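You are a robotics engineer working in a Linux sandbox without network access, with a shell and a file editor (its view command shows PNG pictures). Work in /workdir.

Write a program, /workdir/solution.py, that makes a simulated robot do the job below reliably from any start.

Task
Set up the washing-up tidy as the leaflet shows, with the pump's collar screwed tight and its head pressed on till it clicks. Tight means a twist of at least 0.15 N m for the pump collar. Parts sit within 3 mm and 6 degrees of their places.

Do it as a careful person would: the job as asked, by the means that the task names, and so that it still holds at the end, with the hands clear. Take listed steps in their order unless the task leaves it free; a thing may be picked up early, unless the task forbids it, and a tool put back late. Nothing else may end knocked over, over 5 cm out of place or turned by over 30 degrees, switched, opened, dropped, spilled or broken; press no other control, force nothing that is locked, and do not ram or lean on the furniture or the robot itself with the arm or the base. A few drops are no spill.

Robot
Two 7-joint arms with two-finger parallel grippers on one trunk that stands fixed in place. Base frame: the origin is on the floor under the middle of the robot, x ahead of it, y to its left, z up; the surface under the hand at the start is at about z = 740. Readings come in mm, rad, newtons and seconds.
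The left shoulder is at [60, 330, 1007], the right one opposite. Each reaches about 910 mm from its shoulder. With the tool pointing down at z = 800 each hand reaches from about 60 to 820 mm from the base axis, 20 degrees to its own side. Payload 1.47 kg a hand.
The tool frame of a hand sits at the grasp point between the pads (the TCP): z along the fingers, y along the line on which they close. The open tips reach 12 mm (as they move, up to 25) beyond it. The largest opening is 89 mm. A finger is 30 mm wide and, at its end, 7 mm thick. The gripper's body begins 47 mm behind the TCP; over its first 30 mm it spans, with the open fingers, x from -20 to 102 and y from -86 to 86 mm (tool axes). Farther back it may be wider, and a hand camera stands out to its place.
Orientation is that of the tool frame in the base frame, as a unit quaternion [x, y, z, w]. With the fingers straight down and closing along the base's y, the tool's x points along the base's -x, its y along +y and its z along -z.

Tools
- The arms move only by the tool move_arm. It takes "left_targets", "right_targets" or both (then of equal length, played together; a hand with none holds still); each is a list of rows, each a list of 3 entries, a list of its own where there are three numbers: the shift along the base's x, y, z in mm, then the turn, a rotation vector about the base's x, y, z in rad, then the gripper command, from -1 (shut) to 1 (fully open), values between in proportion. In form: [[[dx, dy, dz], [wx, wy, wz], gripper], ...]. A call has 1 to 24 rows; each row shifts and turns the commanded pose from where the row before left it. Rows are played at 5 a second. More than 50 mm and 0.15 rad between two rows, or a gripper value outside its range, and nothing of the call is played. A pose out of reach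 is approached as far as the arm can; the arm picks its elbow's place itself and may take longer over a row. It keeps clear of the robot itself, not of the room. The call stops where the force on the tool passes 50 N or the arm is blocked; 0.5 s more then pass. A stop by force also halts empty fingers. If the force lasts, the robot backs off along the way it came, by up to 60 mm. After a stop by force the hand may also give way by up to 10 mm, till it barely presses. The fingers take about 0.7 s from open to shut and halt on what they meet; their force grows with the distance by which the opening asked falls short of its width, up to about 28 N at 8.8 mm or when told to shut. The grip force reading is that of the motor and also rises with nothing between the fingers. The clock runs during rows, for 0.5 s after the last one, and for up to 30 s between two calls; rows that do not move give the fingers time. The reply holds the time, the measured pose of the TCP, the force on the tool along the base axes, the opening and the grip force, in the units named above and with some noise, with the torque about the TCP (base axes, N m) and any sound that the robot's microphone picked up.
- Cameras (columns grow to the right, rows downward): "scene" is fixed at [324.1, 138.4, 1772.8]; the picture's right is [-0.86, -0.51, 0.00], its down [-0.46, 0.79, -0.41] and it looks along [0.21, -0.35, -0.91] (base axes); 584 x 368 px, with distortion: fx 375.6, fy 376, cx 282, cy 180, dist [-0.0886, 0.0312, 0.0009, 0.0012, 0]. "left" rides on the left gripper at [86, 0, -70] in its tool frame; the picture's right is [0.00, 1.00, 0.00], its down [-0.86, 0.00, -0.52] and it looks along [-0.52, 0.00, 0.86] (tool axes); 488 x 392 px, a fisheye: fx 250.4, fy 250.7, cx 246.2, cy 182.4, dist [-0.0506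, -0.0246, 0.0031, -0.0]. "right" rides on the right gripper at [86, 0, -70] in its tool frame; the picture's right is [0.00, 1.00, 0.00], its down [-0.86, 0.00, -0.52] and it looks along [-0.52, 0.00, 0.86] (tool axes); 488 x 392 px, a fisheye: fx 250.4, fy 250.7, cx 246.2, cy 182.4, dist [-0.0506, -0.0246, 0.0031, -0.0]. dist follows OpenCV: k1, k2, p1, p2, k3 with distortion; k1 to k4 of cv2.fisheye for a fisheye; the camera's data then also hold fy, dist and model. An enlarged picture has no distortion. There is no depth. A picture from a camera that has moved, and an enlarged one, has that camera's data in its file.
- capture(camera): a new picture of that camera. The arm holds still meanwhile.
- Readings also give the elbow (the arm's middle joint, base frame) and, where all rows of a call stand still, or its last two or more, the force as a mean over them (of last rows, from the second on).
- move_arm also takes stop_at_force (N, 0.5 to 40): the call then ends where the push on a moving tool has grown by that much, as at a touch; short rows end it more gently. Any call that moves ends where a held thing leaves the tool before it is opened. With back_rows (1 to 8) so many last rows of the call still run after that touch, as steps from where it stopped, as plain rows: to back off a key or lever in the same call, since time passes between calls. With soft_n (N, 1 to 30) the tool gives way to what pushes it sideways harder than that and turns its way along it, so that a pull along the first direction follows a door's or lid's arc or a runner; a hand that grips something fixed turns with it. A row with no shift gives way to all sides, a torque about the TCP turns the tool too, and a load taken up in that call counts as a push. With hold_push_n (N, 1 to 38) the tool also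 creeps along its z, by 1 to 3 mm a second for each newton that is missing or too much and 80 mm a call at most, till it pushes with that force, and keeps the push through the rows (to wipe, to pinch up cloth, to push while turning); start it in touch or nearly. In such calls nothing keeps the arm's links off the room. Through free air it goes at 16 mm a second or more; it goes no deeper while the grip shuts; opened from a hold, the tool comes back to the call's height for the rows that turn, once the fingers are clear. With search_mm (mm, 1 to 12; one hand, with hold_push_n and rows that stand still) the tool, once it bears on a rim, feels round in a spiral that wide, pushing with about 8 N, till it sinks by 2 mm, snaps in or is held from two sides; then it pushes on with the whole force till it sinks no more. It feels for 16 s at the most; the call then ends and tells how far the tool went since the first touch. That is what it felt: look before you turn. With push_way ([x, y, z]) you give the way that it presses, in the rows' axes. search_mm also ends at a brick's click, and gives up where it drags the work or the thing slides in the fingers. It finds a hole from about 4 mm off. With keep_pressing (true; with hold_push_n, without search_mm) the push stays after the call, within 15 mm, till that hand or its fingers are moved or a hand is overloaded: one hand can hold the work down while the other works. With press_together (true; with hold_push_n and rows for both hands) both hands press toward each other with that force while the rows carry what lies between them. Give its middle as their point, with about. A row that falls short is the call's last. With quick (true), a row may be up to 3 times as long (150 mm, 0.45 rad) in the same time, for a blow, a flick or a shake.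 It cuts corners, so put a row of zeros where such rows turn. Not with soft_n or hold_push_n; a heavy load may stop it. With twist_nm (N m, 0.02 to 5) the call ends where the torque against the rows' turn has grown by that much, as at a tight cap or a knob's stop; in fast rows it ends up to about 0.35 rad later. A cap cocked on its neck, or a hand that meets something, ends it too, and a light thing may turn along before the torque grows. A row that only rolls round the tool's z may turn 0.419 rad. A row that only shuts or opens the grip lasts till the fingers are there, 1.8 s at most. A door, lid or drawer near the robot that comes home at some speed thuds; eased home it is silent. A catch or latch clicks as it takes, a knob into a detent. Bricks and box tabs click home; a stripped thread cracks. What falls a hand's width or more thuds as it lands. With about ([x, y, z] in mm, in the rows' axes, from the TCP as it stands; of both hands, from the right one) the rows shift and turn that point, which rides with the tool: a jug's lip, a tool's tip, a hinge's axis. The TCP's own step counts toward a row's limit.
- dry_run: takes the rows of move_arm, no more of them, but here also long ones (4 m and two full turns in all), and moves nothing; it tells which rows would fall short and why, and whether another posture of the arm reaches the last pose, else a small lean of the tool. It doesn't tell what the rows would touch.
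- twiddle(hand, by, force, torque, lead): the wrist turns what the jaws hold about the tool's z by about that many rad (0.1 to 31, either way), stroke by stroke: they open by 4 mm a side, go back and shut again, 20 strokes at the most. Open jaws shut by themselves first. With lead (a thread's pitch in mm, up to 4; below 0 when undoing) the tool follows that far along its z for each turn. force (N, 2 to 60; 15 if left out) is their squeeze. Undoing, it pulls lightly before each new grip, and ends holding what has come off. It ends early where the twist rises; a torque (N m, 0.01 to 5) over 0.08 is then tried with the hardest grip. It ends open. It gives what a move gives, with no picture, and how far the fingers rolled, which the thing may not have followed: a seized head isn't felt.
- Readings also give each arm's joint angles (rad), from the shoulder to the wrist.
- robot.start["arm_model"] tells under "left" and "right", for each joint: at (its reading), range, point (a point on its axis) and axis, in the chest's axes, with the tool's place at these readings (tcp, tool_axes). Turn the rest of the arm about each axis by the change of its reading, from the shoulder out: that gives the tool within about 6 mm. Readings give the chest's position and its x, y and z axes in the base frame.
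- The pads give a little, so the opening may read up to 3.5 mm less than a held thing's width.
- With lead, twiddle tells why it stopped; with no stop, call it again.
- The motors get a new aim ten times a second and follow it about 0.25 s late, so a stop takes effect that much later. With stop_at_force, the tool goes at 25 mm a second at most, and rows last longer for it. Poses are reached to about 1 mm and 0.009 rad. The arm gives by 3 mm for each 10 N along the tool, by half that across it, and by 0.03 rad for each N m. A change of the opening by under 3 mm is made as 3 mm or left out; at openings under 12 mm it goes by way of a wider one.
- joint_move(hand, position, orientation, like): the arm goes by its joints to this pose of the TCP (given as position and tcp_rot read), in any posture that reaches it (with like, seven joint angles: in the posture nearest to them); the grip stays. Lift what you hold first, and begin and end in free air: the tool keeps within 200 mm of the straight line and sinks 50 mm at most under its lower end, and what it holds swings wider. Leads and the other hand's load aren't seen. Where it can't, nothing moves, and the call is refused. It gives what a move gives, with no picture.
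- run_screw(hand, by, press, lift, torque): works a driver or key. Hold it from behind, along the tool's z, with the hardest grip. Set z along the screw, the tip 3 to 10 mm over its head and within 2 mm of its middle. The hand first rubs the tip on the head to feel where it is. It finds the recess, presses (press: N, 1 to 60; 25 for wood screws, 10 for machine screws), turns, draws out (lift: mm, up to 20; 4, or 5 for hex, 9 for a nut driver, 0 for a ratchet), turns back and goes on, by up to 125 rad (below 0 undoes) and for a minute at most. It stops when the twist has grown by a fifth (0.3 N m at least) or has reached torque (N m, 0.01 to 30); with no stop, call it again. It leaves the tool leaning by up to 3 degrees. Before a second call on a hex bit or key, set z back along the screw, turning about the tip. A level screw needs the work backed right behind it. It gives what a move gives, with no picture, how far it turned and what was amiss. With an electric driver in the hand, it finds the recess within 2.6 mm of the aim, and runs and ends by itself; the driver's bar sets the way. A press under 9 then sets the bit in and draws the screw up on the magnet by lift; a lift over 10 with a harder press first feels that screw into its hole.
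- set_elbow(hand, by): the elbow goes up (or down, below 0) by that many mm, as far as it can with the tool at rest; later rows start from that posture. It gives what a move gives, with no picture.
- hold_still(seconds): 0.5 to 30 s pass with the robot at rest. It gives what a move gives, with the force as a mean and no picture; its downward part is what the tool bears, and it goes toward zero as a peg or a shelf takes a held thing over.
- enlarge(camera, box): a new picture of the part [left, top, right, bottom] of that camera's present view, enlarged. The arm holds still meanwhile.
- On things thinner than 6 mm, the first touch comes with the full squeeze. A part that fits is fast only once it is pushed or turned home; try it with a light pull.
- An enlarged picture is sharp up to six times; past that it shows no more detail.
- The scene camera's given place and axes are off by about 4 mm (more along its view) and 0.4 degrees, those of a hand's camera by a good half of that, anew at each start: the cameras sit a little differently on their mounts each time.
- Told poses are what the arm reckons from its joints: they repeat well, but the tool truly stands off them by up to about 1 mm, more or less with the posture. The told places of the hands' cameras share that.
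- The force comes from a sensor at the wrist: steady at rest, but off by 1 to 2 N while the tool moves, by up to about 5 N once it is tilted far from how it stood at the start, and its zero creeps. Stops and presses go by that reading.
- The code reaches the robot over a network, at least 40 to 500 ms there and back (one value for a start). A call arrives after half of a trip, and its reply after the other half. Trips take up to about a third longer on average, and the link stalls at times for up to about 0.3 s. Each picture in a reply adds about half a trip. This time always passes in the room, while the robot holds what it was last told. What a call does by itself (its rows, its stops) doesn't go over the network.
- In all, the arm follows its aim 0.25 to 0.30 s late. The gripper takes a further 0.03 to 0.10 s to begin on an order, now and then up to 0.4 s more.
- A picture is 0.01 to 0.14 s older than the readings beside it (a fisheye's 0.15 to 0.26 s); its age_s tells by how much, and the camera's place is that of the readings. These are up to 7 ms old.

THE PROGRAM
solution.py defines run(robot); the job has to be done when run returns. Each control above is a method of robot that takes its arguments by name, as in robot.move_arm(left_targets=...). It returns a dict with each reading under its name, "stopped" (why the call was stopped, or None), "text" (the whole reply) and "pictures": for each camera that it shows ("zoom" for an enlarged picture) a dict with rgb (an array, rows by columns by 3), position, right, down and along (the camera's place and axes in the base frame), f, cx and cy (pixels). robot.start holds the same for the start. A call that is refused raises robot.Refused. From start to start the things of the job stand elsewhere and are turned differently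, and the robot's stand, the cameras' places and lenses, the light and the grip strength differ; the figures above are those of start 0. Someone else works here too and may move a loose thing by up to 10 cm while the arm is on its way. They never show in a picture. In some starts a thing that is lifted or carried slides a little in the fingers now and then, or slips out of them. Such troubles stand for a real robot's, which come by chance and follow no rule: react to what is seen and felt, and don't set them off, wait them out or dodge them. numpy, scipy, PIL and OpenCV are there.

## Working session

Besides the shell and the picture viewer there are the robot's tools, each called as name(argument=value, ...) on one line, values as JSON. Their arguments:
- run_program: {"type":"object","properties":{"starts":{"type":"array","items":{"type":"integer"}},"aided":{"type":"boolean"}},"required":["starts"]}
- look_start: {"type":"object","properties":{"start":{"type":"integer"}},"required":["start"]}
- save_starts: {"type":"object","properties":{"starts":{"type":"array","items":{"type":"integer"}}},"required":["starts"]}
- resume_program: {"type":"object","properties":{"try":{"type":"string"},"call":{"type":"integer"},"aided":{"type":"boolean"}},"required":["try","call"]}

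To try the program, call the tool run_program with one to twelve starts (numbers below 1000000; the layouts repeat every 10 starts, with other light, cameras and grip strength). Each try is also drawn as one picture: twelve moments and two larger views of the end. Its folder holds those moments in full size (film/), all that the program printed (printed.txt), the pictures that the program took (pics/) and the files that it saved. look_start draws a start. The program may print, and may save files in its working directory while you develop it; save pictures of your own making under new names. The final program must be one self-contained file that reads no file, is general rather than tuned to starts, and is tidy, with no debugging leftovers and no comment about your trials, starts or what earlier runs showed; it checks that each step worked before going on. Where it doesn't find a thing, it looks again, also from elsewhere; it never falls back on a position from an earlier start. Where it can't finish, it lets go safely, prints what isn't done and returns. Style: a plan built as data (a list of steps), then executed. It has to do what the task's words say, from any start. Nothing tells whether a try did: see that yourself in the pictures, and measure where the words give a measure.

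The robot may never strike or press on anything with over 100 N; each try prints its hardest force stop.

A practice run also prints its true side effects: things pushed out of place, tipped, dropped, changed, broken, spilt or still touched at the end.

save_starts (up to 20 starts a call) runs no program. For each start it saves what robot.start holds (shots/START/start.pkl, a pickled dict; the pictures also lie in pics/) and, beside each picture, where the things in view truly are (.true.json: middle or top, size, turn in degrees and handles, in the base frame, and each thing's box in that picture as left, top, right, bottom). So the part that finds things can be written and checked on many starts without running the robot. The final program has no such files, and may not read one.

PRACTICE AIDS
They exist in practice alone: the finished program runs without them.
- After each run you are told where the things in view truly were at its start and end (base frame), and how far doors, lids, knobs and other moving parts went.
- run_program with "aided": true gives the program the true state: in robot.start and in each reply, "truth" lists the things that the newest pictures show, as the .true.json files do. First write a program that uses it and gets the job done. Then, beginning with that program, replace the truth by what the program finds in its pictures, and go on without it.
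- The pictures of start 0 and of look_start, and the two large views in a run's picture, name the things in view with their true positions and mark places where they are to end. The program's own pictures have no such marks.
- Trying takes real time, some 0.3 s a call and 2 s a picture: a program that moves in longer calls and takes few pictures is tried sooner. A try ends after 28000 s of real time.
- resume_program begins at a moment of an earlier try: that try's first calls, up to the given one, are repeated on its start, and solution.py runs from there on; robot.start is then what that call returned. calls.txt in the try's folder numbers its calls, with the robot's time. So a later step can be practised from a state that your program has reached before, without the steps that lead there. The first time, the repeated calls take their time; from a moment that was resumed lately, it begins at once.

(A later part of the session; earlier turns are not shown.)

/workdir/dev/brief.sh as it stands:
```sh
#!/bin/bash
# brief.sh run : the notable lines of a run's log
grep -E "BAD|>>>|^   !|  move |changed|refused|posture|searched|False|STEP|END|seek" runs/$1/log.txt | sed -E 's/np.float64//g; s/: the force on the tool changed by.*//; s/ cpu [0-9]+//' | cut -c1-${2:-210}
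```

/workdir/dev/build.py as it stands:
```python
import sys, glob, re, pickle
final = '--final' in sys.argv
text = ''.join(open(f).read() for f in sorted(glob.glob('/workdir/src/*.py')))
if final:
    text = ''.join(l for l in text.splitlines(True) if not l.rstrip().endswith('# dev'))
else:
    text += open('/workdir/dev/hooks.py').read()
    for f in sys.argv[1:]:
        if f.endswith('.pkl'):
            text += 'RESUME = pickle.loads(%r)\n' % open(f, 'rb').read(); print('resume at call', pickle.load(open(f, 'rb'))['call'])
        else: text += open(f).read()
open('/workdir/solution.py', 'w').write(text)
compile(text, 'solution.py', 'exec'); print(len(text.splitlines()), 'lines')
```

```bash
cd /workdir; export OMP_NUM_THREADS=1 OPENBLAS_NUM_THREADS=1; sleep 100; cat /tmp/c1.txt | tail -22 | cut -c1-200; python3 dev/build.py
```

```text
   FAIL head 0 at [145 139  12] up [ 0. -1.  0.] w22/f2.0 c48 t0>0 up0 | w22/f2.0 c48 t0>0 up0 | w22/f2.0 c48 t0>0 up0 | w22/f2.0 c48 t0>0 up0
   FAIL head 1 at [70 -2 11] up [ 0.  0. -1.] NONE
   FAIL head 2 at [95 98 11] up [ 0.  0. -1.] w24/f0.0 c62 t0>0 up-1 | w24/f0.0 c62 t0>0 up-1 | w24/f0.0 c62 t0>0 up-1 | w24/f0.0 c62 t0>0 up-1
   FAIL head 3 at [97 70 12] up [0. 1. 0.] w22/f2.0 c51 t0>0 up0 | w22/f2.0 c48 t0>0 up0 | w22/f2.0 c48 t0>0 up0 | w22/f2.0 c48 t0>0 up0
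   FAIL head 4 at [90 68 12] up [ 0. -1.  0.] NONE
   FAIL head 7 at [ 85 118  12] up [ 0. -1.  0.] w59/f4.0 c51 t0>0 up0 | w22/f2.0 c48 t0>0 up0 | w22/f2.0 c48 t0>0 up0 | w22/f2.0 c48 t0>0 up0
   FAIL head 11 at [-60 137  11] up [ 0.  0. -1.] w59/f4.0 c64 t0>0 up-1 | w24/f0.0 c62 t0>0 up-1 | w24/f0.0 c62 t0>0 up-1 | w24/f0.0 c62 t0>0 up-1
   FAIL head 12 at [ 76 133  11] up [ 0.  0. -1.] w24/f0.0 c62 t0>0 up-1 | w24/f0.0 c62 t0>0 up-1 | w24/f0.0 c62 t0>0 up-1 | w24/f0.0 c62 t0>0 up-1
   FAIL head 13 at [239  68   1] up [ 0.  0. -1.] NONE
   FAIL head 14 at [130  93  12] up [0. 1. 0.] w22/f2.0 c49 t0>0 up0 | w22/f2.0 c48 t0>0 up0 | w22/f2.0 c48 t0>0 up0 | w22/f2.0 c48 t0>0 up0
   FAIL head 15 at [224  48   2] up [ 0. -1.  0.] NONE
   FAIL head 16 at [114  49  12] up [0. 1. 0.] NONE
   FAIL head 18 at [84  4 12] up [0. 1. 0.] NONE
   FAIL head 19 at [106 115  12] up [ 0. -1.  0.] w22/f2.0 c48 t0>0 up0 | w22/f2.0 c48 t0>0 up0 | w22/f2.0 c48 t0>0 up0 | w22/f2.0 c48 t0>0 up0
head 6 of 20 77s
   FAIL collar 0 at [180  32   8] up [-1.  0.  0.] NONE
   FAIL collar 10 at [200  11  -1] up [0. 0. 1.] NONE
   FAIL collar 14 at [82  2 18] up [-1.  0.  0.] NONE
   FAIL collar 17 at [193  31  -1] up [0. 0. 1.] NONE
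collar 16 of 20 70s
2072 lines
```

run_program(starts=[20,23,25,26,27])

```text
start 20: the program ran to its end; ended at 761 s after 401 calls; force stops 0; side effects: none; picture: runs/019_start20/film.png
truly, at the start (base frame, mm): sponge cradle middle [460.0, -304.0, 771.0], turned 124.0 degrees; brush dish middle [616.0, -305.0, 763.0], turned -90.0 degrees; palm brush middle [766.0, -261.0, 773.0], turned -93.0 degrees; square flask middle [546.0, 151.0, 810.0], turned -166.0 degrees; pump barrel middle [651.0, 95.0, 823.0], turned -90.0 degrees; cloth rail middle [704.0, -100.0, 823.0], turned -90.0 degrees; pump collar middle [803.0, -93.0, 749.0], turned -58.0 degrees; pump head middle [748.0, 75.0, 751.0], turned -24.0 degrees; tidy tray middle [561.0, -90.0, 762.0], turned -90.0 degrees; tidy parts board middle [586.0, -90.0, 767.0], turned -90.0 degrees
truly, at the end (base frame, mm): sponge cradle middle [548.0, -89.0, 780.0], turned -90.0 degrees; brush dish middle [548.0, -172.0, 772.0], turned 112.0 degrees; palm brush middle [548.0, -172.0, 800.0], turned 139.0 degrees; square flask middle [561.0, -8.0, 819.0], turned 91.0 degrees; pump barrel middle [561.0, -8.0, 843.0], turned 177.0 degrees; cloth rail middle [598.0, -125.0, 828.0], turned 90.0 degrees; pump collar middle [561.0, -8.0, 876.0], turned -148.0 degrees; pump head middle [561.0, -25.0, 914.0], turned -90.0 degrees
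The washing-up tidy is set up.

start 23: the program ran to its end; ended at 667 s after 379 calls; force stops 0; side effects: none; picture: runs/019_start23/film.png
truly, at the start (base frame, mm): sponge cradle middle [427.0, -84.0, 766.0], turned -132.0 degrees; brush dish middle [643.0, -241.0, 763.0], turned 75.0 degrees; palm brush middle [716.0, -176.0, 786.0], turned -117.0 degrees; square flask middle [541.0, 160.0, 810.0], turned -84.0 degrees; pump barrel middle [651.0, 145.0, 823.0], turned -90.0 degrees; cloth rail middle [704.0, -50.0, 823.0], turned -90.0 degrees; pump collar middle [709.0, 119.0, 759.0], turned 129.0 degrees; pump head middle [793.0, 23.0, 751.0], turned -173.0 degrees; tidy tray middle [561.0, -40.0, 762.0], turned -90.0 degrees; tidy parts board middle [586.0, -40.0, 767.0], turned -90.0 degrees
truly, at the end (base frame, mm): sponge cradle middle [549.0, -40.0, 780.0], turned 90.0 degrees; brush dish middle [549.0, -122.0, 772.0], turned -91.0 degrees; palm brush middle [550.0, -123.0, 800.0], turned 105.0 degrees; square flask middle [561.0, 42.0, 819.0], turned -89.0 degrees; pump barrel middle [562.0, 42.0, 843.0], turned 162.0 degrees; cloth rail middle [598.0, -75.0, 828.0], turned 90.0 degrees; pump collar middle [561.0, 42.0, 876.0], turned -47.0 degrees; pump head middle [562.0, 25.0, 914.0], turned -90.0 degrees
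The washing-up tidy is set up.

start 25: the program ran to its end; ended at 929 s after 454 calls; force stops 0; side effects: none; picture: runs/019_start25/film.png
truly, at the start (base frame, mm): sponge cradle middle [481.0, -45.0, 767.0], turned -85.0 degrees; brush dish middle [666.0, -305.0, 763.0], turned -90.0 degrees; palm brush middle [745.0, -281.0, 786.0], turned -127.0 degrees; square flask middle [638.0, 88.0, 810.0], turned 23.0 degrees; pump barrel middle [701.0, 95.0, 823.0], turned -90.0 degrees; cloth rail middle [754.0, -100.0, 823.0], turned -90.0 degrees; pump collar middle [711.0, -160.0, 759.0], turned -88.0 degrees; pump head middle [876.0, -21.0, 751.0], turned -7.0 degrees; tidy tray middle [611.0, -90.0, 762.0], turned -90.0 degrees; tidy parts board middle [636.0, -90.0, 767.0], turned -90.0 degrees
truly, at the end (base frame, mm): sponge cradle middle [598.0, -90.0, 780.0], turned 90.0 degrees; brush dish middle [599.0, -171.0, 772.0], turned -48.0 degrees; palm brush middle [599.0, -171.0, 800.0], turned -23.0 degrees; square flask middle [612.0, -7.0, 819.0], turned 0.0 degrees; pump barrel middle [612.0, -7.0, 843.0], turned -107.0 degrees; cloth rail middle [650.0, -125.0, 828.0], turned -90.0 degrees; pump collar middle [612.0, -7.0, 876.0], turned -163.0 degrees; pump head middle [612.0, -25.0, 914.0], turned -90.0 degrees
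stand the brush in its dish: the palm brush is not where it was
stand the cloth rail in its holes: the cloth rail slipped out of the fingers
The washing-up tidy is set up.

start 26: the program ran to its end; ended at 933 s after 418 calls; force stops 0; side effects: none; picture: runs/019_start26/film.png
truly, at the start (base frame, mm): sponge cradle middle [479.0, -146.0, 771.0], turned -129.0 degrees; brush dish middle [616.0, -155.0, 763.0], turned -90.0 degrees; palm brush middle [689.0, -70.0, 786.0], turned -99.0 degrees; square flask middle [569.0, 290.0, 810.0], turned -84.0 degrees; pump barrel middle [651.0, 245.0, 823.0], turned -90.0 degrees; cloth rail middle [704.0, 50.0, 823.0], turned -90.0 degrees; pump collar middle [707.0, 265.0, 759.0], turned 93.0 degrees; pump head middle [789.0, 45.0, 751.0], turned 120.0 degrees; tidy tray middle [561.0, 60.0, 762.0], turned -90.0 degrees; tidy parts board middle [586.0, 60.0, 767.0], turned -90.0 degrees
truly, at the end (base frame, mm): sponge cradle middle [548.0, 60.0, 780.0], turned -90.0 degrees; brush dish middle [549.0, -22.0, 772.0], turned 67.0 degrees; palm brush middle [549.0, -22.0, 800.0], turned -150.0 degrees; square flask middle [561.0, 142.0, 819.0], turned 91.0 degrees; pump barrel middle [561.0, 142.0, 843.0], turned -61.0 degrees; cloth rail middle [598.0, 25.0, 828.0], turned -90.0 degrees; pump collar middle [561.0, 142.0, 876.0], turned 33.0 degrees; pump head middle [560.0, 125.0, 914.0], turned -91.0 degrees
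The washing-up tidy is set up.

start 27: the program ran to its end; ended at 781 s after 402 calls; force stops 0; side effects: none; picture: runs/019_start27/film.png
truly, at the start (base frame, mm): sponge cradle middle [424.0, -158.0, 766.0], turned -159.0 degrees; brush dish middle [616.0, -255.0, 763.0], turned -90.0 degrees; palm brush middle [680.0, -238.0, 786.0], turned -85.0 degrees; square flask middle [625.0, 314.0, 766.0], turned 121.0 degrees; pump barrel middle [651.0, 145.0, 823.0], turned -90.0 degrees; cloth rail middle [704.0, -50.0, 823.0], turned -90.0 degrees; pump collar middle [789.0, 20.0, 749.0], turned -152.0 degrees; pump head middle [715.0, 156.0, 761.0], turned -70.0 degrees; tidy tray middle [561.0, -40.0, 762.0], turned -90.0 degrees; tidy leaflet middle [844.0, -309.0, 873.0], turned -88.0 degrees; tidy parts board middle [586.0, -40.0, 767.0], turned -90.0 degrees
truly, at the end (base frame, mm): sponge cradle middle [549.0, -40.0, 780.0], turned 89.0 degrees; brush dish middle [549.0, -122.0, 772.0], turned -7.0 degrees; palm brush middle [548.0, -122.0, 800.0], turned -55.0 degrees; square flask middle [562.0, 42.0, 819.0], turned 90.0 degrees; pump barrel middle [562.0, 41.0, 843.0], turned 132.0 degrees; cloth rail middle [598.0, -75.0, 828.0], turned -90.0 degrees; pump collar middle [562.0, 42.0, 876.0], turned 69.0 degrees; pump head middle [563.0, 24.0, 914.0], turned -90.0 degrees
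The washing-up tidy is set up.
```

```bash
cd /workdir; for s in 20 23 25 26 27; do echo == $s; dev/brief.sh 019_start$s 200 | grep -v "^STEP"; done; cat /tmp/c1.txt | tail -12 | cut -c1-200
```

```text
== 20
  seek pump barrel [([650.0, 96.0, 823.0], (0.67))]
  seek cloth rail [([442.0, -653.0, 788.0], (0.42)), ([704.0, -99.0, 823.0], (0.41)), ([939.0, 6.0, 804.0], (0.32))]
  seek flask [([545.0, 153.0, 810.0], (0.47))]
  seek sponge cradle [([460.0, -304.0, 771.0], (0.29)), ([466.0, -300.0, 774.0], (0.25)), ([476.0, -303.0, 779.0], (0.23))]
  seek palm brush [([766.0, -260.0, 777.0], (0.29)), ([763.0, -261.0, 764.0], (0.27)), ([766.0, -264.0, 771.0], (0.27))]
  seek brush dish [([615.0, -307.0, 767.0], (0.47)), ([615.0, -307.0, 766.0], (0.43)), ([621.0, -305.0, 776.0], (0.31))]
  seek pump head [([748.0, 76.0, 751.0], (0.41)), ([747.0, 79.0, 759.0], (0.3)), ([729.0, 66.0, 753.0], (0.26))]
  seek pump collar [([803.0, -93.0, 750.0], (0.55)), ([802.0, -94.0, 757.0], (0.37)), ([801.0, -96.0, 758.0], (0.36))]
  move sponge cradle right cost 0.1 w 52 flaw 0.0 final True | tilt 0 az 21 cam -55 -> tilt 0 az 0 cam 90 at [548. -90. 759.] up [0. 0. 1.]
  move sponge cradle right cost 0.3 w 52 flaw 0.0 final True | tilt 0 az -20 cam -56 -> tilt 1 az 149 cam 90 at [548. -90. 759.] up [0. 0. 1.]
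  move brush dish right cost 1.5 w 54 flaw 0.5 final True | tilt 0 az -137 cam -41 -> tilt 0 az 0 cam 15 at [ 548. -172.  760.] up [0. 0. 1.]
  move brush dish right cost 1.5 w 54 flaw 0.5 final True | tilt 0 az -111 cam -41 -> tilt 1 az -175 cam 165 at [ 548. -172.  760.] up [0. 0. 1.]
  move palm brush right cost 12.3 w 42 flaw 0.0 final False | tilt 16 az 14 cam 3 -> tilt 7 az 90 cam -90 at [ 676. -263.  771.] up [-0. -1.  0.]
  move palm brush right cost 12.1 w 42 flaw 0.0 final False | tilt 16 az 13 cam 2 -> tilt 6 az 91 cam -90 at [ 676. -263.  771.] up [-0. -1.  0.]
  move palm brush right cost 4.9 w 34 flaw 1.0 final True | tilt 38 az 90 cam -90 -> tilt 52 az -105 cam -105 at [ 549. -172.  761.] up [0. 0. 1.]
  move palm brush right cost 2.5 w 34 flaw 1.0 final True | tilt 37 az 89 cam -90 -> tilt 54 az -104 cam -106 at [ 549. -172.  761.] up [0. 0. 1.]
  move flask left cost 0.0 w 52 flaw 0.0 final True | tilt 0 az 80 cam 14 -> tilt 0 az 0 cam 90 at [561.  -9. 759.] up [0. 0. 1.]
  move flask left cost 0.0 w 52 flaw 0.0 final True | tilt 0 az 142 cam 15 -> tilt 1 az 111 cam -89 at [561.  -9. 759.] up [0. 0. 1.]
  move pump barrel left cost 0.3 w 15 flaw 0.0 final True | tilt 0 az 121 cam -26 -> tilt 0 az 0 cam -135 at [562.  -8. 775.] up [0. 0. 1.]
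  move pump barrel left cost 0.2 w 15 flaw 0.0 final True | tilt 0 az 140 cam -26 -> tilt 0 az 49 cam -120 at [562.  -8. 775.] up [0. 0. 1.]
  move pump collar right cost 3.6 w 36 flaw 0.7 final True | tilt 15 az 17 cam 17 -> tilt 15 az 120 cam 120 at [562.  -9. 868.] up [0. 0. 1.]
  move pump collar right cost 0.9 w 36 flaw 0.7 final True | tilt 15 az 17 cam 18 -> tilt 14 az 115 cam 121 at [562.  -9. 868.] up [0. 0. 1.]
   ! call 299 t 524 move_arm 6 stopped in row 16 (right hand)
   ! call 316 t 622 twiddle  the twist at the wrist rose to the torque asked for   fingers rolled: 15.97 strokes: 8
  move pump head left cost 2.5 w 24 flaw 0.7 final True | tilt 0 az -64 cam -8 -> tilt 0 az 105 cam -75 at [560.  -7. 903.] up [0. 0. 1.]
  move pump head left cost 0.0 w 24 flaw 0.7 final True | tilt 0 az 131 cam -8 -> tilt 0 az -42 cam -74 at [560.  -7. 903.] up [0. 0. 1.]
   ! call 355 t 681 move_arm   HEARD  snap
  move cloth rail right cost 0.2 w 6 flaw 0.0 final True | tilt 7 az 90 cam -90 -> tilt 8 az -90 cam 90 at [ 598. -125.  759.] up [0. 0. 1.]
  move cloth rail right cost 0.1 w 6 flaw 0.0 final True | tilt 7 az 91 cam -90 -> tilt 8 az -84 cam 91 at [ 598. -125.  759.] up [0. 0. 1.]
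   final sponge cradle [-0.7 -0.9  0.6 -0.   0.3 -0.2] True False
   final brush dish [-0.   0.1  0.6  0.  -0.2 -0. ] True False
   final palm brush [-0.9  0.2 -0.6 -0.5 -0.3  0. ] True False
   final flask [-1.3 -0.3  0.3  0.1 -0.1 -1.7] True False
   final pump head [ 1.1  1.   1.5  0.1 -0.9  0.2] True False
   final cloth rail [-2.3  0.7 -1.2  0.1 -0.   0.8] True False
>>> The washing-up tidy is set up.
END call 401 t 761.3
== 23
  seek pump barrel [([650.0, 144.0, 823.0], (0.69))]
  seek cloth rail [([703.0, -51.0, 823.0], (0.56)), ([744.0, -597.0, 789.0], (0.28)), ([940.0, -31.0, 809.0], (0.28))]
  seek flask [([541.0, 158.0, 810.0], (0.42)), ([755.0, -265.0, 771.0], (0.21))]
  seek sponge cradle [([427.0, -85.0, 765.0], (0.34)), ([432.0, -81.0, 779.0], (0.24)), ([436.0, -78.0, 770.0], (0.23))]
  seek palm brush [([716.0, -178.0, 786.0], (0.43)), ([721.0, -192.0, 783.0], (0.23))]
  seek brush dish [([644.0, -243.0, 764.0], (0.55)), ([644.0, -243.0, 764.0], (0.55)), ([640.0, -239.0, 778.0], (0.36))]
  seek pump head [([793.0, 20.0, 751.0], (0.59)), ([795.0, 22.0, 751.0], (0.34)), ([795.0, 19.0, 751.0], (0.34))]
  seek pump collar [([708.0, 117.0, 759.0], (0.45)), ([763.0, -97.0, 759.0], (0.4)), ([758.0, -221.0, 759.0], (0.38))]
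  move sponge cradle left cost 0.2 w 52 flaw 0.0 final True | tilt 8 az 43 cam 49 -> tilt 0 az 0 cam 90 at [548. -42. 759.] up [0. 0. 1.]
  move sponge cradle left cost 0.1 w 52 flaw 0.0 final True | tilt 8 az 50 cam 49 -> tilt 0 az -116 cam -90 at [548. -42. 759.] up [0. 0. 1.]
  move brush dish right cost 1.5 w 54 flaw 0.5 final True | tilt 0 az -68 cam -29 -> tilt 0 az 0 cam 15 at [ 549. -125.  759.] up [0. 0. 1.]
  move brush dish right cost 1.0 w 54 flaw 0.5 final True | tilt 0 az 147 cam -30 -> tilt 1 az -167 cam 165 at [ 549. -125.  759.] up [0. 0. 1.]
  move palm brush right cost 0.7 w 42 flaw 0.0 final True | tilt 0 az -74 cam 137 -> tilt 0 az 0 cam 120 at [ 549. -124.  764.] up [0. 0. 1.]
  move palm brush right cost 0.4 w 42 flaw 0.0 final True | tilt 0 az 113 cam 136 -> tilt 1 az -110 cam 0 at [ 549. -124.  764.] up [0. 0. 1.]
  move flask left cost 0.0 w 52 flaw 0.0 final True | tilt 0 az -23 cam 6 -> tilt 0 az 0 cam -90 at [560.  40. 759.] up [0. 0. 1.]
  move flask left cost 0.0 w 52 flaw 0.0 final True | tilt 0 az -177 cam 7 -> tilt 1 az 164 cam 0 at [560.  40. 759.] up [0. 0. 1.]
  move pump barrel left cost 0.3 w 15 flaw 0.0 final True | tilt 0 az -32 cam -55 -> tilt 0 az 0 cam 90 at [559.  43. 773.] up [0. 0. 1.]
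  move pump barrel left cost 1.1 w 15 flaw 0.0 final True | tilt 1 az -81 cam -56 -> tilt 0 az -125 cam -165 at [559.  43. 773.] up [0. 0. 1.]
  move pump collar left cost 1.0 w 36 flaw 0.7 final True | tilt 0 az 33 cam -106 -> tilt 0 az 0 cam -150 at [562.  40. 867.] up [0. 0. 1.]
  move pump collar left cost 0.8 w 36 flaw 0.7 final True | tilt 0 az 37 cam -106 -> tilt 1 az -11 cam -90 at [562.  40. 867.] up [0. 0. 1.]
   ! call 280 t 455 move_arm 6 stopped in row 16 (left hand)
   ! call 296 t 538 twiddle  the twist at the wrist rose to the torque asked for   fingers rolled: 16.057 strokes: 7
  move pump head left cost 3.8 w 24 flaw 0.7 final True | tilt 22 az -22 cam -22 -> tilt 22 az 60 cam 60 at [563.  40. 905.] up [0. 0. 1.]
  move pump head left cost 1.9 w 24 flaw 0.7 final True | tilt 22 az -22 cam -22 -> tilt 21 az 71 cam 68 at [563.  40. 905.] up [0. 0. 1.]
   ! call 329 t 587 move_arm 6 stopped in row 4 (left hand)
   ! call 334 t 593 move_arm   HEARD  snap
  move cloth rail right cost 0.4 w 6 flaw 0.0 final True | tilt 15 az -0 cam -90 -> tilt 15 az -180 cam 90 at [597. -75. 757.] up [0. 0. 1.]
  move cloth rail right cost 0.2 w 6 flaw 0.0 final True | tilt 14 az -3 cam -89 -> tilt 15 az 179 cam 90 at [597. -75. 757.] up [0. 0. 1.]
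   final sponge cradle [ 0.2 -0.1 -0.5  0.  -0.1 -0.4] True False
   final brush dish [-0.8  0.1 -0.6 -0.   0.1 -0. ] True False
   final palm brush [-1.3  0.8 -0.7  0.2 -0.  -0. ] True False
   final flask [ 0.1 -0.4 -0.8  0.   0.2 -1.3] True False
   final pump head [-0.5  1.8 -2.5  0.4 -0.8 -0.9] True False
   final cloth rail [-0.4 -0.6 -0.1 -0.   0.2 -0.2] True False
>>> The washing-up tidy is set up.
END call 379 t 667.0
== 25
  seek pump barrel [([701.0, 95.0, 822.0], (0.54))]
  seek cloth rail [([753.0, -101.0, 822.0], (0.43)), ([974.0, -20.0, 753.0], (0.26)), ([980.0, -15.0, 759.0], (0.25))]
  seek flask [([638.0, 87.0, 809.0], (0.39)), ([602.0, -606.0, 780.0], (0.22))]
  seek sponge cradle [([480.0, -46.0, 768.0], (0.31)), ([479.0, -32.0, 770.0], (0.23)), ([478.0, -44.0, 775.0], (0.23))]
  seek palm brush [([743.0, -282.0, 787.0], (0.44))]
  seek brush dish [([664.0, -306.0, 764.0], (0.49)), ([664.0, -306.0, 764.0], (0.48)), ([665.0, -310.0, 779.0], (0.36))]
  seek pump head [([875.0, -23.0, 751.0], (0.56)), ([874.0, -20.0, 757.0], (0.41)), ([563.0, -627.0, 752.0], (0.32))]
  seek pump collar [([710.0, -161.0, 761.0], (0.53)), ([784.0, -339.0, 757.0], (0.47)), ([972.0, -124.0, 759.0], (0.44))]
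  move sponge cradle left cost 0.3 w 52 flaw 0.0 final True | tilt 13 az -1 cam -85 -> tilt 0 az 0 cam 90 at [597. -90. 759.] up [0. 0. 1.]
  move sponge cradle left cost 0.0 w 52 flaw 0.0 final True | tilt 13 az 2 cam -85 -> tilt 1 az -133 cam 90 at [597. -90. 759.] up [0. 0. 1.]
  move brush dish right cost 1.5 w 54 flaw 0.5 final True | tilt 0 az 49 cam 123 -> tilt 0 az 0 cam 15 at [ 598. -172.  760.] up [0. 0. 1.]
  move brush dish right cost 1.8 w 54 flaw 0.5 final True | tilt 0 az 61 cam 123 -> tilt 2 az -176 cam 164 at [ 598. -172.  760.] up [0. 0. 1.]
  move palm brush right cost 0.8 w 42 flaw 0.0 final True | tilt 0 az 162 cam -86 -> tilt 0 az 0 cam -16 at [ 598. -171.  765.] up [0. 0. 1.]
   [28] BAD palm brush mid [ 749.2 -280.5  784.4] tilt 3.3 yaw 93.5 score 0.12 [0.1  0.13] share [0.83 0.96] moved 5.1 {t3 s0.12 g-53 c0.79 | t31 s0.13 g-48 c0.70 | t68 s0.10 g-63 c0.75 | t123 s0.26 g
>>> stand the brush in its dish: the palm brush is not where it was
  seek palm brush [([663.0, -301.0, 787.0], (0.42)), ([663.0, -302.0, 791.0], (0.28)), ([656.0, -317.0, 770.0], (0.23))]
  move palm brush right cost 0.8 w 42 flaw 0.0 final True | tilt 0 az 41 cam -86 -> tilt 0 az 0 cam -16 at [ 598. -171.  765.] up [0. 0. 1.]
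  move palm brush right cost 0.3 w 42 flaw 0.0 final True | tilt 0 az -133 cam -86 -> tilt 1 az -7 cam 15 at [ 598. -171.  765.] up [0. 0. 1.]
  move flask left cost 0.0 w 52 flaw 0.0 final True | tilt 0 az 85 cam 23 -> tilt 0 az 0 cam 89 at [612.  -7. 760.] up [0. 0. 1.]
  move flask left cost 0.0 w 52 flaw 0.0 final True | tilt 0 az -33 cam 24 -> tilt 1 az -7 cam 0 at [612.  -7. 760.] up [0. 0. 1.]
  move pump barrel left cost 0.7 w 15 flaw 0.0 final True | tilt 7 az -27 cam -29 -> tilt 8 az 29 cam 29 at [610.  -9. 776.] up [0. 0. 1.]
  move pump barrel left cost 1.3 w 15 flaw 0.0 final True | tilt 7 az -32 cam -29 -> tilt 7 az -49 cam -46 at [610.  -9. 776.] up [0. 0. 1.]
  move pump collar right cost 1.9 w 36 flaw 0.7 final True | tilt 15 az -23 cam 157 -> tilt 15 az -1 cam 179 at [610.  -7. 868.] up [0. 0. 1.]
  move pump collar right cost 1.0 w 36 flaw 0.7 final True | tilt 15 az -21 cam 157 -> tilt 14 az 91 cam -91 at [610.  -7. 868.] up [0. 0. 1.]
   refused joint_move it found no way there; nothing moved
   ! call 313 t 673 twiddle  the twist at the wrist rose to the torque asked for   fingers rolled: 15.917 strokes: 8
  move pump head left cost 12.5 w 24 flaw 0.7 final True | tilt 45 az -37 cam -37 -> tilt 45 az -121 cam -121 at [611.  -7. 905.] up [0. 0. 1.]
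  move pump head left cost 8.5 w 24 flaw 0.7 final True | tilt 45 az -37 cam -37 -> tilt 45 az -121 cam -120 at [611.  -7. 905.] up [0. 0. 1.]
   ! call 345 t 733 move_arm 6 stopped in row 3 (left hand)
   ! call 350 t 741 move_arm   HEARD  snap
  move cloth rail right cost 0.4 w 6 flaw 0.0 final True | tilt 15 az -3 cam 89 -> tilt 15 az -1 cam 89 at [ 647. -126.  759.] up [0. 0. 1.]
   ! call 367 t 775 move_arm 12 stopped in row 12 (right hand): the held thing left the tool; the commanded pose is now the measured one  
>>> stand the cloth rail in its holes: the cloth rail slipped out of the fingers
  seek cloth rail [([753.0, -101.0, 822.0], (0.53))]
  move cloth rail right cost 0.4 w 6 flaw 0.0 final True | tilt 14 az -1 cam 89 -> tilt 15 az -1 cam 89 at [ 647. -126.  759.] up [0. 0. 1.]
  move cloth rail right cost 0.2 w 6 flaw 0.0 final True | tilt 15 az -3 cam 90 -> tilt 14 az -1 cam 90 at [ 647. -126.  759.] up [0. 0. 1.]
   seated miss [ 0.  -0.3 -0.2 -0.1 -2.2  0.1] False
  move cloth rail right cost 0.0 w 6 flaw 0.0 final True | tilt 2 az 177 cam 90 -> tilt 0 az -45 cam 90 at [ 647. -124.  759.] up [0. 0. 1.]
  move cloth rail right cost 0.0 w 6 flaw 0.0 final True | tilt 3 az 174 cam 89 -> tilt 0 az 149 cam 90 at [ 647. -124.  759.] up [0. 0. 1.]
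   final sponge cradle [-0.6  0.1  0.7 -0.1  0.2 -0. ] True False
   final brush dish [-1.1 -0.3  0.2  0.2 -0.1 -0. ] True False
   final palm brush [-0.3 -0.2 -1.1  0.1  0.1 -0. ] True False
   final flask [-1.1 -1.1  0.3  0.  -0.  -1. ] True False
   final pump head [ 2.6  2.6 -1.5  0.4 -0.9  0.4] True False
   final cloth rail [-1.5 -0.   0.3 -0.1 -1.4  0.5] False False
>>> The washing-up tidy is set up.
END call 453 t 928.7
== 26
  seek pump barrel [([651.0, 246.0, 823.0], (0.49))]
  seek cloth rail [([703.0, 51.0, 823.0], (0.46)), ([937.0, 72.0, 807.0], (0.44))]
  seek flask [([569.0, 292.0, 810.0], (0.32)), ([918.0, 19.0, 771.0], (0.2)), ([748.0, -190.0, 770.0], (0.18))]
  seek sponge cradle [([478.0, -142.0, 772.0], (0.35)), ([476.0, -149.0, 779.0], (0.33)), ([469.0, -165.0, 795.0], (0.31))]
  seek palm brush [([689.0, -69.0, 787.0], (0.48))]
  seek brush dish [([614.0, -154.0, 765.0], (0.63)), ([614.0, -154.0, 764.0], (0.57)), ([609.0, -159.0, 775.0], (0.39))]
  seek pump head [([788.0, 45.0, 751.0], (0.58)), ([791.0, 46.0, 751.0], (0.36)), ([801.0, 14.0, 750.0], (0.34))]
  seek pump collar [([707.0, 266.0, 760.0], (0.5)), ([709.0, 267.0, 764.0], (0.43)), ([909.0, -12.0, 758.0], (0.37))]
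  move sponge cradle left cost 0.1 w 52 flaw 0.0 final True | tilt 0 az 90 cam -129 -> tilt 0 az 0 cam -90 at [548.  61. 759.] up [0. 0. 1.]
  move sponge cradle left cost 0.3 w 52 flaw 0.0 final True | tilt 0 az -65 cam -129 -> tilt 0 az 167 cam -90 at [548.  61. 759.] up [0. 0. 1.]
  move brush dish right cost 1.5 w 54 flaw 0.5 final True | tilt 0 az 61 cam 142 -> tilt 0 az 0 cam -90 at [548. -21. 758.] up [0. 0. 1.]
  move brush dish right cost 2.2 w 54 flaw 0.5 final True | tilt 0 az -154 cam 142 -> tilt 4 az -86 cam -60 at [548. -21. 758.] up [0. 0. 1.]
  move palm brush right cost 0.8 w 42 flaw 0.0 final True | tilt 0 az 101 cam 125 -> tilt 0 az 0 cam -105 at [548. -22. 762.] up [0. 0. 1.]
  move palm brush right cost 0.8 w 42 flaw 0.0 final True | tilt 0 az 153 cam 125 -> tilt 0 az -96 cam 75 at [548. -22. 762.] up [0. 0. 1.]
  move flask left cost 0.0 w 52 flaw 0.0 final True | tilt 0 az 72 cam 96 -> tilt 0 az 0 cam -90 at [561. 144. 757.] up [0. 0. 1.]
  move flask left cost 0.0 w 52 flaw 0.0 final True | tilt 0 az 138 cam 95 -> tilt 0 az 129 cam -90 at [561. 144. 757.] up [0. 0. 1.]
  move pump barrel left cost 0.3 w 15 flaw 0.0 final True | tilt 0 az -116 cam 92 -> tilt 0 az 0 cam -106 at [562. 145. 775.] up [0. 0. 1.]
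  move pump barrel left cost 0.4 w 15 flaw 0.0 final True | tilt 1 az 57 cam 92 -> tilt 1 az 36 cam 119 at [562. 145. 775.] up [0. 0. 1.]
  move pump collar left cost 1.0 w 36 flaw 0.7 final True | tilt 0 az 13 cam -129 -> tilt 0 az 0 cam -16 at [563. 143. 868.] up [0. 0. 1.]
  move pump collar left cost 0.4 w 36 flaw 0.7 final True | tilt 0 az -83 cam -129 -> tilt 1 az 79 cam -1 at [563. 143. 868.] up [0. 0. 1.]
   ! call 281 t 595 move_arm 6 stopped in row 16 (left hand)
   ! call 297 t 696 twiddle  the twist at the wrist rose to the torque asked for   fingers rolled: 15.656 strokes: 7
  move pump head left cost 8.8 w 24 flaw 0.7 final True | tilt 37 az -76 cam 104 -> tilt 38 az 74 cam -106 at [561. 143. 905.] up [0. 0. 1.]
  move pump head left cost 5.8 w 24 flaw 0.7 final True | tilt 37 az -75 cam 105 -> tilt 37 az 74 cam -106 at [561. 143. 905.] up [0. 0. 1.]
   refused joint_move it found no way there; nothing moved
   refused joint_move it found no way there; nothing moved
   ! call 334 t 773 move_arm 6 stopped in row 4 (left hand)
   ! call 339 t 781 move_arm   HEARD  snap
  move cloth rail left cost 0.4 w 6 flaw 0.0 final True | tilt 15 az -0 cam 90 -> tilt 15 az -1 cam 89 at [597.  26. 759.] up [0. 0. 1.]
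  move cloth rail left cost 0.2 w 6 flaw 0.0 final True | tilt 14 az 2 cam 90 -> tilt 15 az 1 cam 90 at [597.  26. 759.] up [0. 0. 1.]
   seated miss [-0.   0.  -0.   0.1 -2.7 -0.1] False
  move cloth rail right cost 0.0 w 6 flaw 0.0 final True | tilt 3 az -178 cam 90 -> tilt 0 az 135 cam -90 at [598.  25. 758.] up [0. 0. 1.]
  move cloth rail right cost 0.0 w 6 flaw 0.0 final True | tilt 4 az 167 cam 90 -> tilt 1 az 153 cam 91 at [598.  25. 758.] up [0. 0. 1.]
   final sponge cradle [ 1.3  0.3 -1.   0.2 -0.4  0.2] True False
   final brush dish [-0.7  0.6 -0.6  0.   0.  -0. ] True False
   final palm brush [-0.2 -0.3 -1.3 -0.1  0.1  0. ] True False
   final flask [ 0.4 -0.3 -0.7 -0.1 -0.1 -1.6] True False
   final pump head [-0.4  0.  -0.6  0.3  0.1  1.1] True False
   final cloth rail [ 1.   0.  -0.7 -0.1 -0.3  0.4] True False
>>> The washing-up tidy is set up.
END call 416 t 932.5
== 27
  seek pump barrel [([649.0, 146.0, 824.0], (0.71))]
  seek cloth rail [([703.0, -49.0, 823.0], (0.44)), ([927.0, -24.0, 746.0], (0.24)), ([929.0, 5.0, 789.0], (0.23))]
  seek flask [([624.0, 315.0, 766.0], (0.48)), ([637.0, 291.0, 768.0], (0.37)), ([632.0, 294.0, 776.0], (0.26))]
  seek sponge cradle [([422.0, -159.0, 768.0], (0.3)), ([435.0, -153.0, 773.0], (0.22)), ([435.0, -159.0, 773.0], (0.21))]
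  seek palm brush [([680.0, -239.0, 787.0], (0.45)), ([680.0, -239.0, 790.0], (0.28)), ([682.0, -242.0, 784.0], (0.28))]
  seek brush dish [([616.0, -255.0, 765.0], (0.51)), ([616.0, -255.0, 764.0], (0.44)), ([614.0, -255.0, 771.0], (0.31))]
  seek pump head [([714.0, 157.0, 762.0], (0.44)), ([716.0, 158.0, 761.0], (0.29)), ([934.0, -176.0, 756.0], (0.26))]
  seek pump collar [([787.0, 21.0, 750.0], (0.54)), ([789.0, 23.0, 753.0], (0.42)), ([907.0, -97.0, 760.0], (0.36))]
  move sponge cradle left cost 0.2 w 52 flaw 0.0 final True | tilt 8 az 18 cam 21 -> tilt 0 az 0 cam 90 at [548. -40. 759.] up [0. 0. 1.]
  move sponge cradle left cost 0.1 w 52 flaw 0.0 final True | tilt 8 az 15 cam 21 -> tilt 1 az 168 cam -90 at [548. -40. 759.] up [0. 0. 1.]
  move brush dish right cost 1.5 w 54 flaw 0.5 final True | tilt 0 az -135 cam -138 -> tilt 0 az 0 cam 15 at [ 548. -121.  760.] up [0. 0. 1.]
  move brush dish right cost 1.2 w 54 flaw 0.5 final True | tilt 0 az 156 cam -138 -> tilt 1 az -97 cam -60 at [ 548. -121.  760.] up [0. 0. 1.]
  move palm brush right cost 0.7 w 42 flaw 0.0 final True | tilt 0 az -164 cam 75 -> tilt 0 az 0 cam -120 at [ 548. -121.  765.] up [0. 0. 1.]
  move palm brush right cost 0.2 w 42 flaw 0.0 final True | tilt 0 az 127 cam 75 -> tilt 0 az -152 cam 105 at [ 548. -121.  765.] up [0. 0. 1.]
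  move flask left cost 4.4 w 52 flaw 0.0 final True | tilt 45 az -59 cam -59 -> tilt 45 az -90 cam 90 at [560.  44. 760.] up [0. 0. 1.]
  move flask left cost 2.2 w 52 flaw 0.0 final True | tilt 45 az -59 cam -59 -> tilt 46 az -91 cam 90 at [560.  44. 760.] up [0. 0. 1.]
  move pump barrel left cost 0.3 w 15 flaw 0.0 final True | tilt 0 az 132 cam -30 -> tilt 0 az 0 cam -165 at [561.  44. 776.] up [0. 0. 1.]
  move pump barrel left cost 0.5 w 15 flaw 0.0 final True | tilt 1 az -132 cam -30 -> tilt 1 az 106 cam -150 at [561.  44. 776.] up [0. 0. 1.]
  move pump collar left cost 3.3 w 36 flaw 0.7 final True | tilt 23 az -50 cam 130 -> tilt 22 az 90 cam -90 at [561.  41. 868.] up [0. 0. 1.]
  move pump collar left cost 1.9 w 36 flaw 0.7 final True | tilt 23 az -50 cam 130 -> tilt 23 az 4 cam 179 at [561.  41. 868.] up [0. 0. 1.]
   refused joint_move it found no way there; nothing moved
   ! call 273 t 496 move_arm 6 stopped in row 15 (left hand)
   ! call 288 t 586 twiddle  the twist at the wrist rose to the torque asked for   fingers rolled: 15.708 strokes: 7
  move pump head left cost 0.1 w 24 flaw 0.0 final True | tilt 0 az 147 cam -100 -> tilt 0 az 60 cam -120 at [562.  42. 904.] up [0. 0. 1.]
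  move pump head left cost 0.0 w 24 flaw 0.0 final True | tilt 0 az 130 cam -99 -> tilt 1 az 65 cam -120 at [562.  42. 904.] up [0. 0. 1.]
   ! call 319 t 642 move_arm 6 stopped in row 3 (left hand)
   ! call 325 t 650 move_arm   HEARD  snap
  move cloth rail right cost 0.4 w 6 flaw 0.0 final True | tilt 15 az -0 cam -90 -> tilt 15 az -180 cam 90 at [598. -74. 759.] up [0. 0. 1.]
  move cloth rail right cost 0.2 w 6 flaw 0.0 final True | tilt 15 az -3 cam -90 -> tilt 15 az 177 cam 90 at [598. -74. 759.] up [0. 0. 1.]
   seated miss [-0.1 -0.2 -0.4  0.1  2.6 -0.2] False
  move cloth rail right cost 0.0 w 6 flaw 0.0 final True | tilt 3 az -3 cam -90 -> tilt 0 az -45 cam 90 at [597. -75. 759.] up [0. 0. 1.]
  move cloth rail right cost 0.0 w 6 flaw 0.0 final True | tilt 3 az 2 cam -90 -> tilt 1 az -19 cam 90 at [597. -75. 759.] up [0. 0. 1.]
   final sponge cradle [ 0.6  0.2 -0.1  0.2 -0.1  0.1] True False
   final brush dish [ 0.1  0.5 -0.7 -0.   0.  -0. ] True False
   final palm brush [-0.2  0.6 -0.3 -0.2  0.1  0. ] True False
   final flask [ 1.   0.1 -1.  -0.2  0.3 -0.3] True False
   final pump head [-0.3 -0.3  1.2 -0.  -0.5 -0.6] True False
   final cloth rail [ 0.3 -0.2  0.4 -0.  -0.2 -0.4] True False
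>>> The washing-up tidy is set up.
END call 401 t 781.0
   FAIL head 19 at [106 115  12] up [ 0. -1.  0.] w22/f2.0 c48 t0>0 up0 | w22/f2.0 c48 t0>0 up0 | w22/f2.0 c48 t0>0 up0 | w22/f2.0 c48 t0>0 up0
head 6 of 20 77s
   FAIL collar 0 at [180  32   8] up [-1.  0.  0.] NONE
   FAIL collar 10 at [200  11  -1] up [0. 0. 1.] NONE
   FAIL collar 14 at [82  2 18] up [-1.  0.  0.] NONE
   FAIL collar 17 at [193  31  -1] up [0. 0. 1.] NONE
collar 16 of 20 70s
dish 20 of 20 73s
   FAIL barrel 11 at [ 66 144  10] up [-1.   0.   0.1] NONE
   FAIL barrel 12 at [ 58 146  10] up [-1.   0.   0.1] NONE
   FAIL barrel 19 at [65 67 10] up [-1.   0.   0.1] NONE
barrel 17 of 20 19s
```

View /workdir/runs/019_start25/film.png

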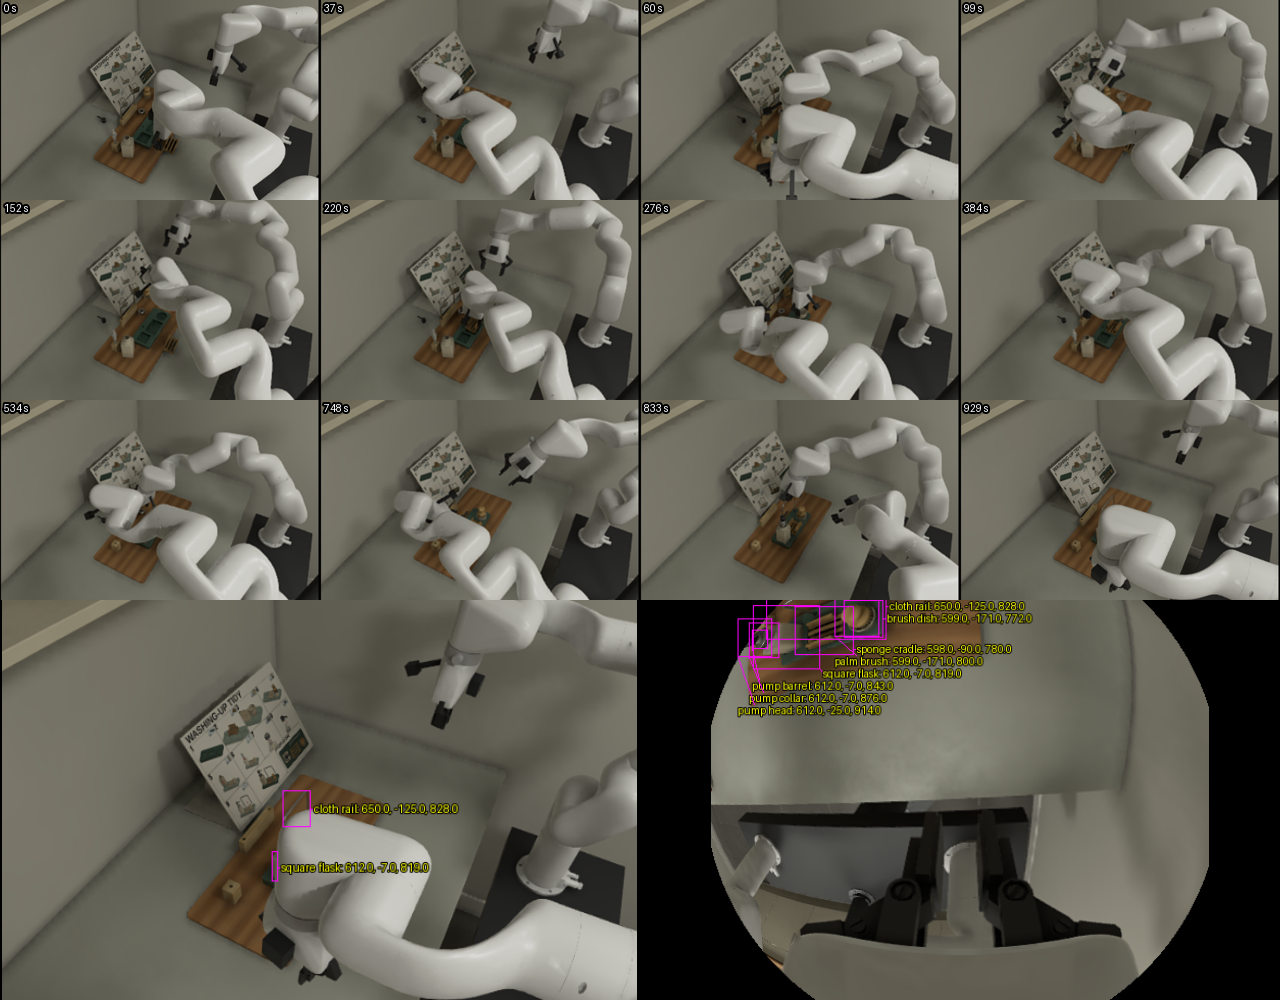

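```bash
cd /workdir; grep -l "slipped\|left the tool" runs/*/log.txt; grep -B8 -A8 "left the tool" runs/017*/log.txt | cut -c1-220; grep -n "^36[0-9]" runs/019_start25/calls.txt | cut -c1-400
```

```text
runs/017_start3/log.txt
runs/019_start25/log.txt
runs/017_start3/log.txt-   [55] pump barrel mid [560.5  39.1 842. ] tilt 0.1 yaw 105.1 score 0.71 [0.75 0.75] share [0.17 0.34] moved 0.3 
runs/017_start3/log.txt-   seated miss [-0.5 -0.1  0.3  1.5  0.3 -0. ] True
runs/017_start3/log.txt-STEP 7 press the pump head on till it clicks call 302 t 613.8 cpu 150
runs/017_start3/log.txt-  move pump head left cost 15.5 w 7 flaw 6.0 final False | tilt 21 az -37 cam -169 -> tilt 21 az 136 cam 4 at [478. 189. 747.] up [0. 0. 1.]
runs/017_start3/log.txt-   [56] pump head mid [793.7  21.3 750.5] tilt 0.0 yaw -172.8 score 0.84 [0.89 0.81] share [1.   0.84] moved 1.2 {t0 s0.84 g213 c0.97 | t0 s0.84 g213 c0.97 | t0 s0.61 g107 c0.90 | t0 s0.62 g109 c0
runs/017_start3/log.txt-   gripped 7.7 of 6.6 off [ 0.1 -0.6  0.1] force [ 1.2  0.3 -0.3]
runs/017_start3/log.txt-   [57] pump head mid [793.6  18.8 774.6] tilt 0.4 yaw -170.2 score 0.71 [0.83 0.55] share [0.61 0.33] moved 3.1 
runs/017_start3/log.txt-  move pump head left cost 6.9 w 7 flaw 6.0 final False | tilt 21 az -37 cam -169 -> tilt 21 az 177 cam 46 at [483. 177. 747.] up [0. 0. 1.]
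runs/017_start3/log.txt:   ! call 318 t 662 joint_move  stopped (left hand): the held thing left the tool; the commanded pose is now the measured one HEARD  thud
runs/017_start3/log.txt->>> press the pump head on till it clicks: the pump head slipped out of the fingers
runs/017_start3/log.txt-  seek pump head [([623.0, 73.0, 766.0], np.float64(0.32)), ([623.0, 75.0, 755.0], np.float64(0.3)), ([623.0, 74.0, 762.0], np.float64(0.26))]
runs/017_start3/log.txt-   [58] pump head mid [624.2  72.8 768.2] tilt 88.2 yaw 127.5 score 0.76 [0.84 0.71] share [1. 1.] moved -1.0 {t89 s0.76 g205 c0.59 | t88 s0.76 g204 c0.58 | t90 s0.50 g105 c0.49 | t90 s0.52 g114 c
runs/017_start3/log.txt->>> press the pump head on till it clicks: there is no way to move the pump head
runs/017_start3/log.txt->>> press the pump head on till it clicks: there is no way to move the pump head
runs/017_start3/log.txt->>> press the pump head on till it clicks: there is no way to move the pump head
runs/017_start3/log.txt->>> press the pump head on till it clicks: there is no way to move the pump head
runs/017_start3/log.txt->>> press the pump head on till it clicks: there is no way to move the pump head
360:360 763.5 s joint_move
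361:361 764.9 s hold_still
362:362 765.3 s enlarge
363:363 765.9 s enlarge
364:364 768.8 s move_arm
365:365 770.8 s move_arm
366:366 772.1 s move_arm
367:367 775.4 s move_arm
368:368 777.7 s joint_move
369:369 780.3 s joint_move
```

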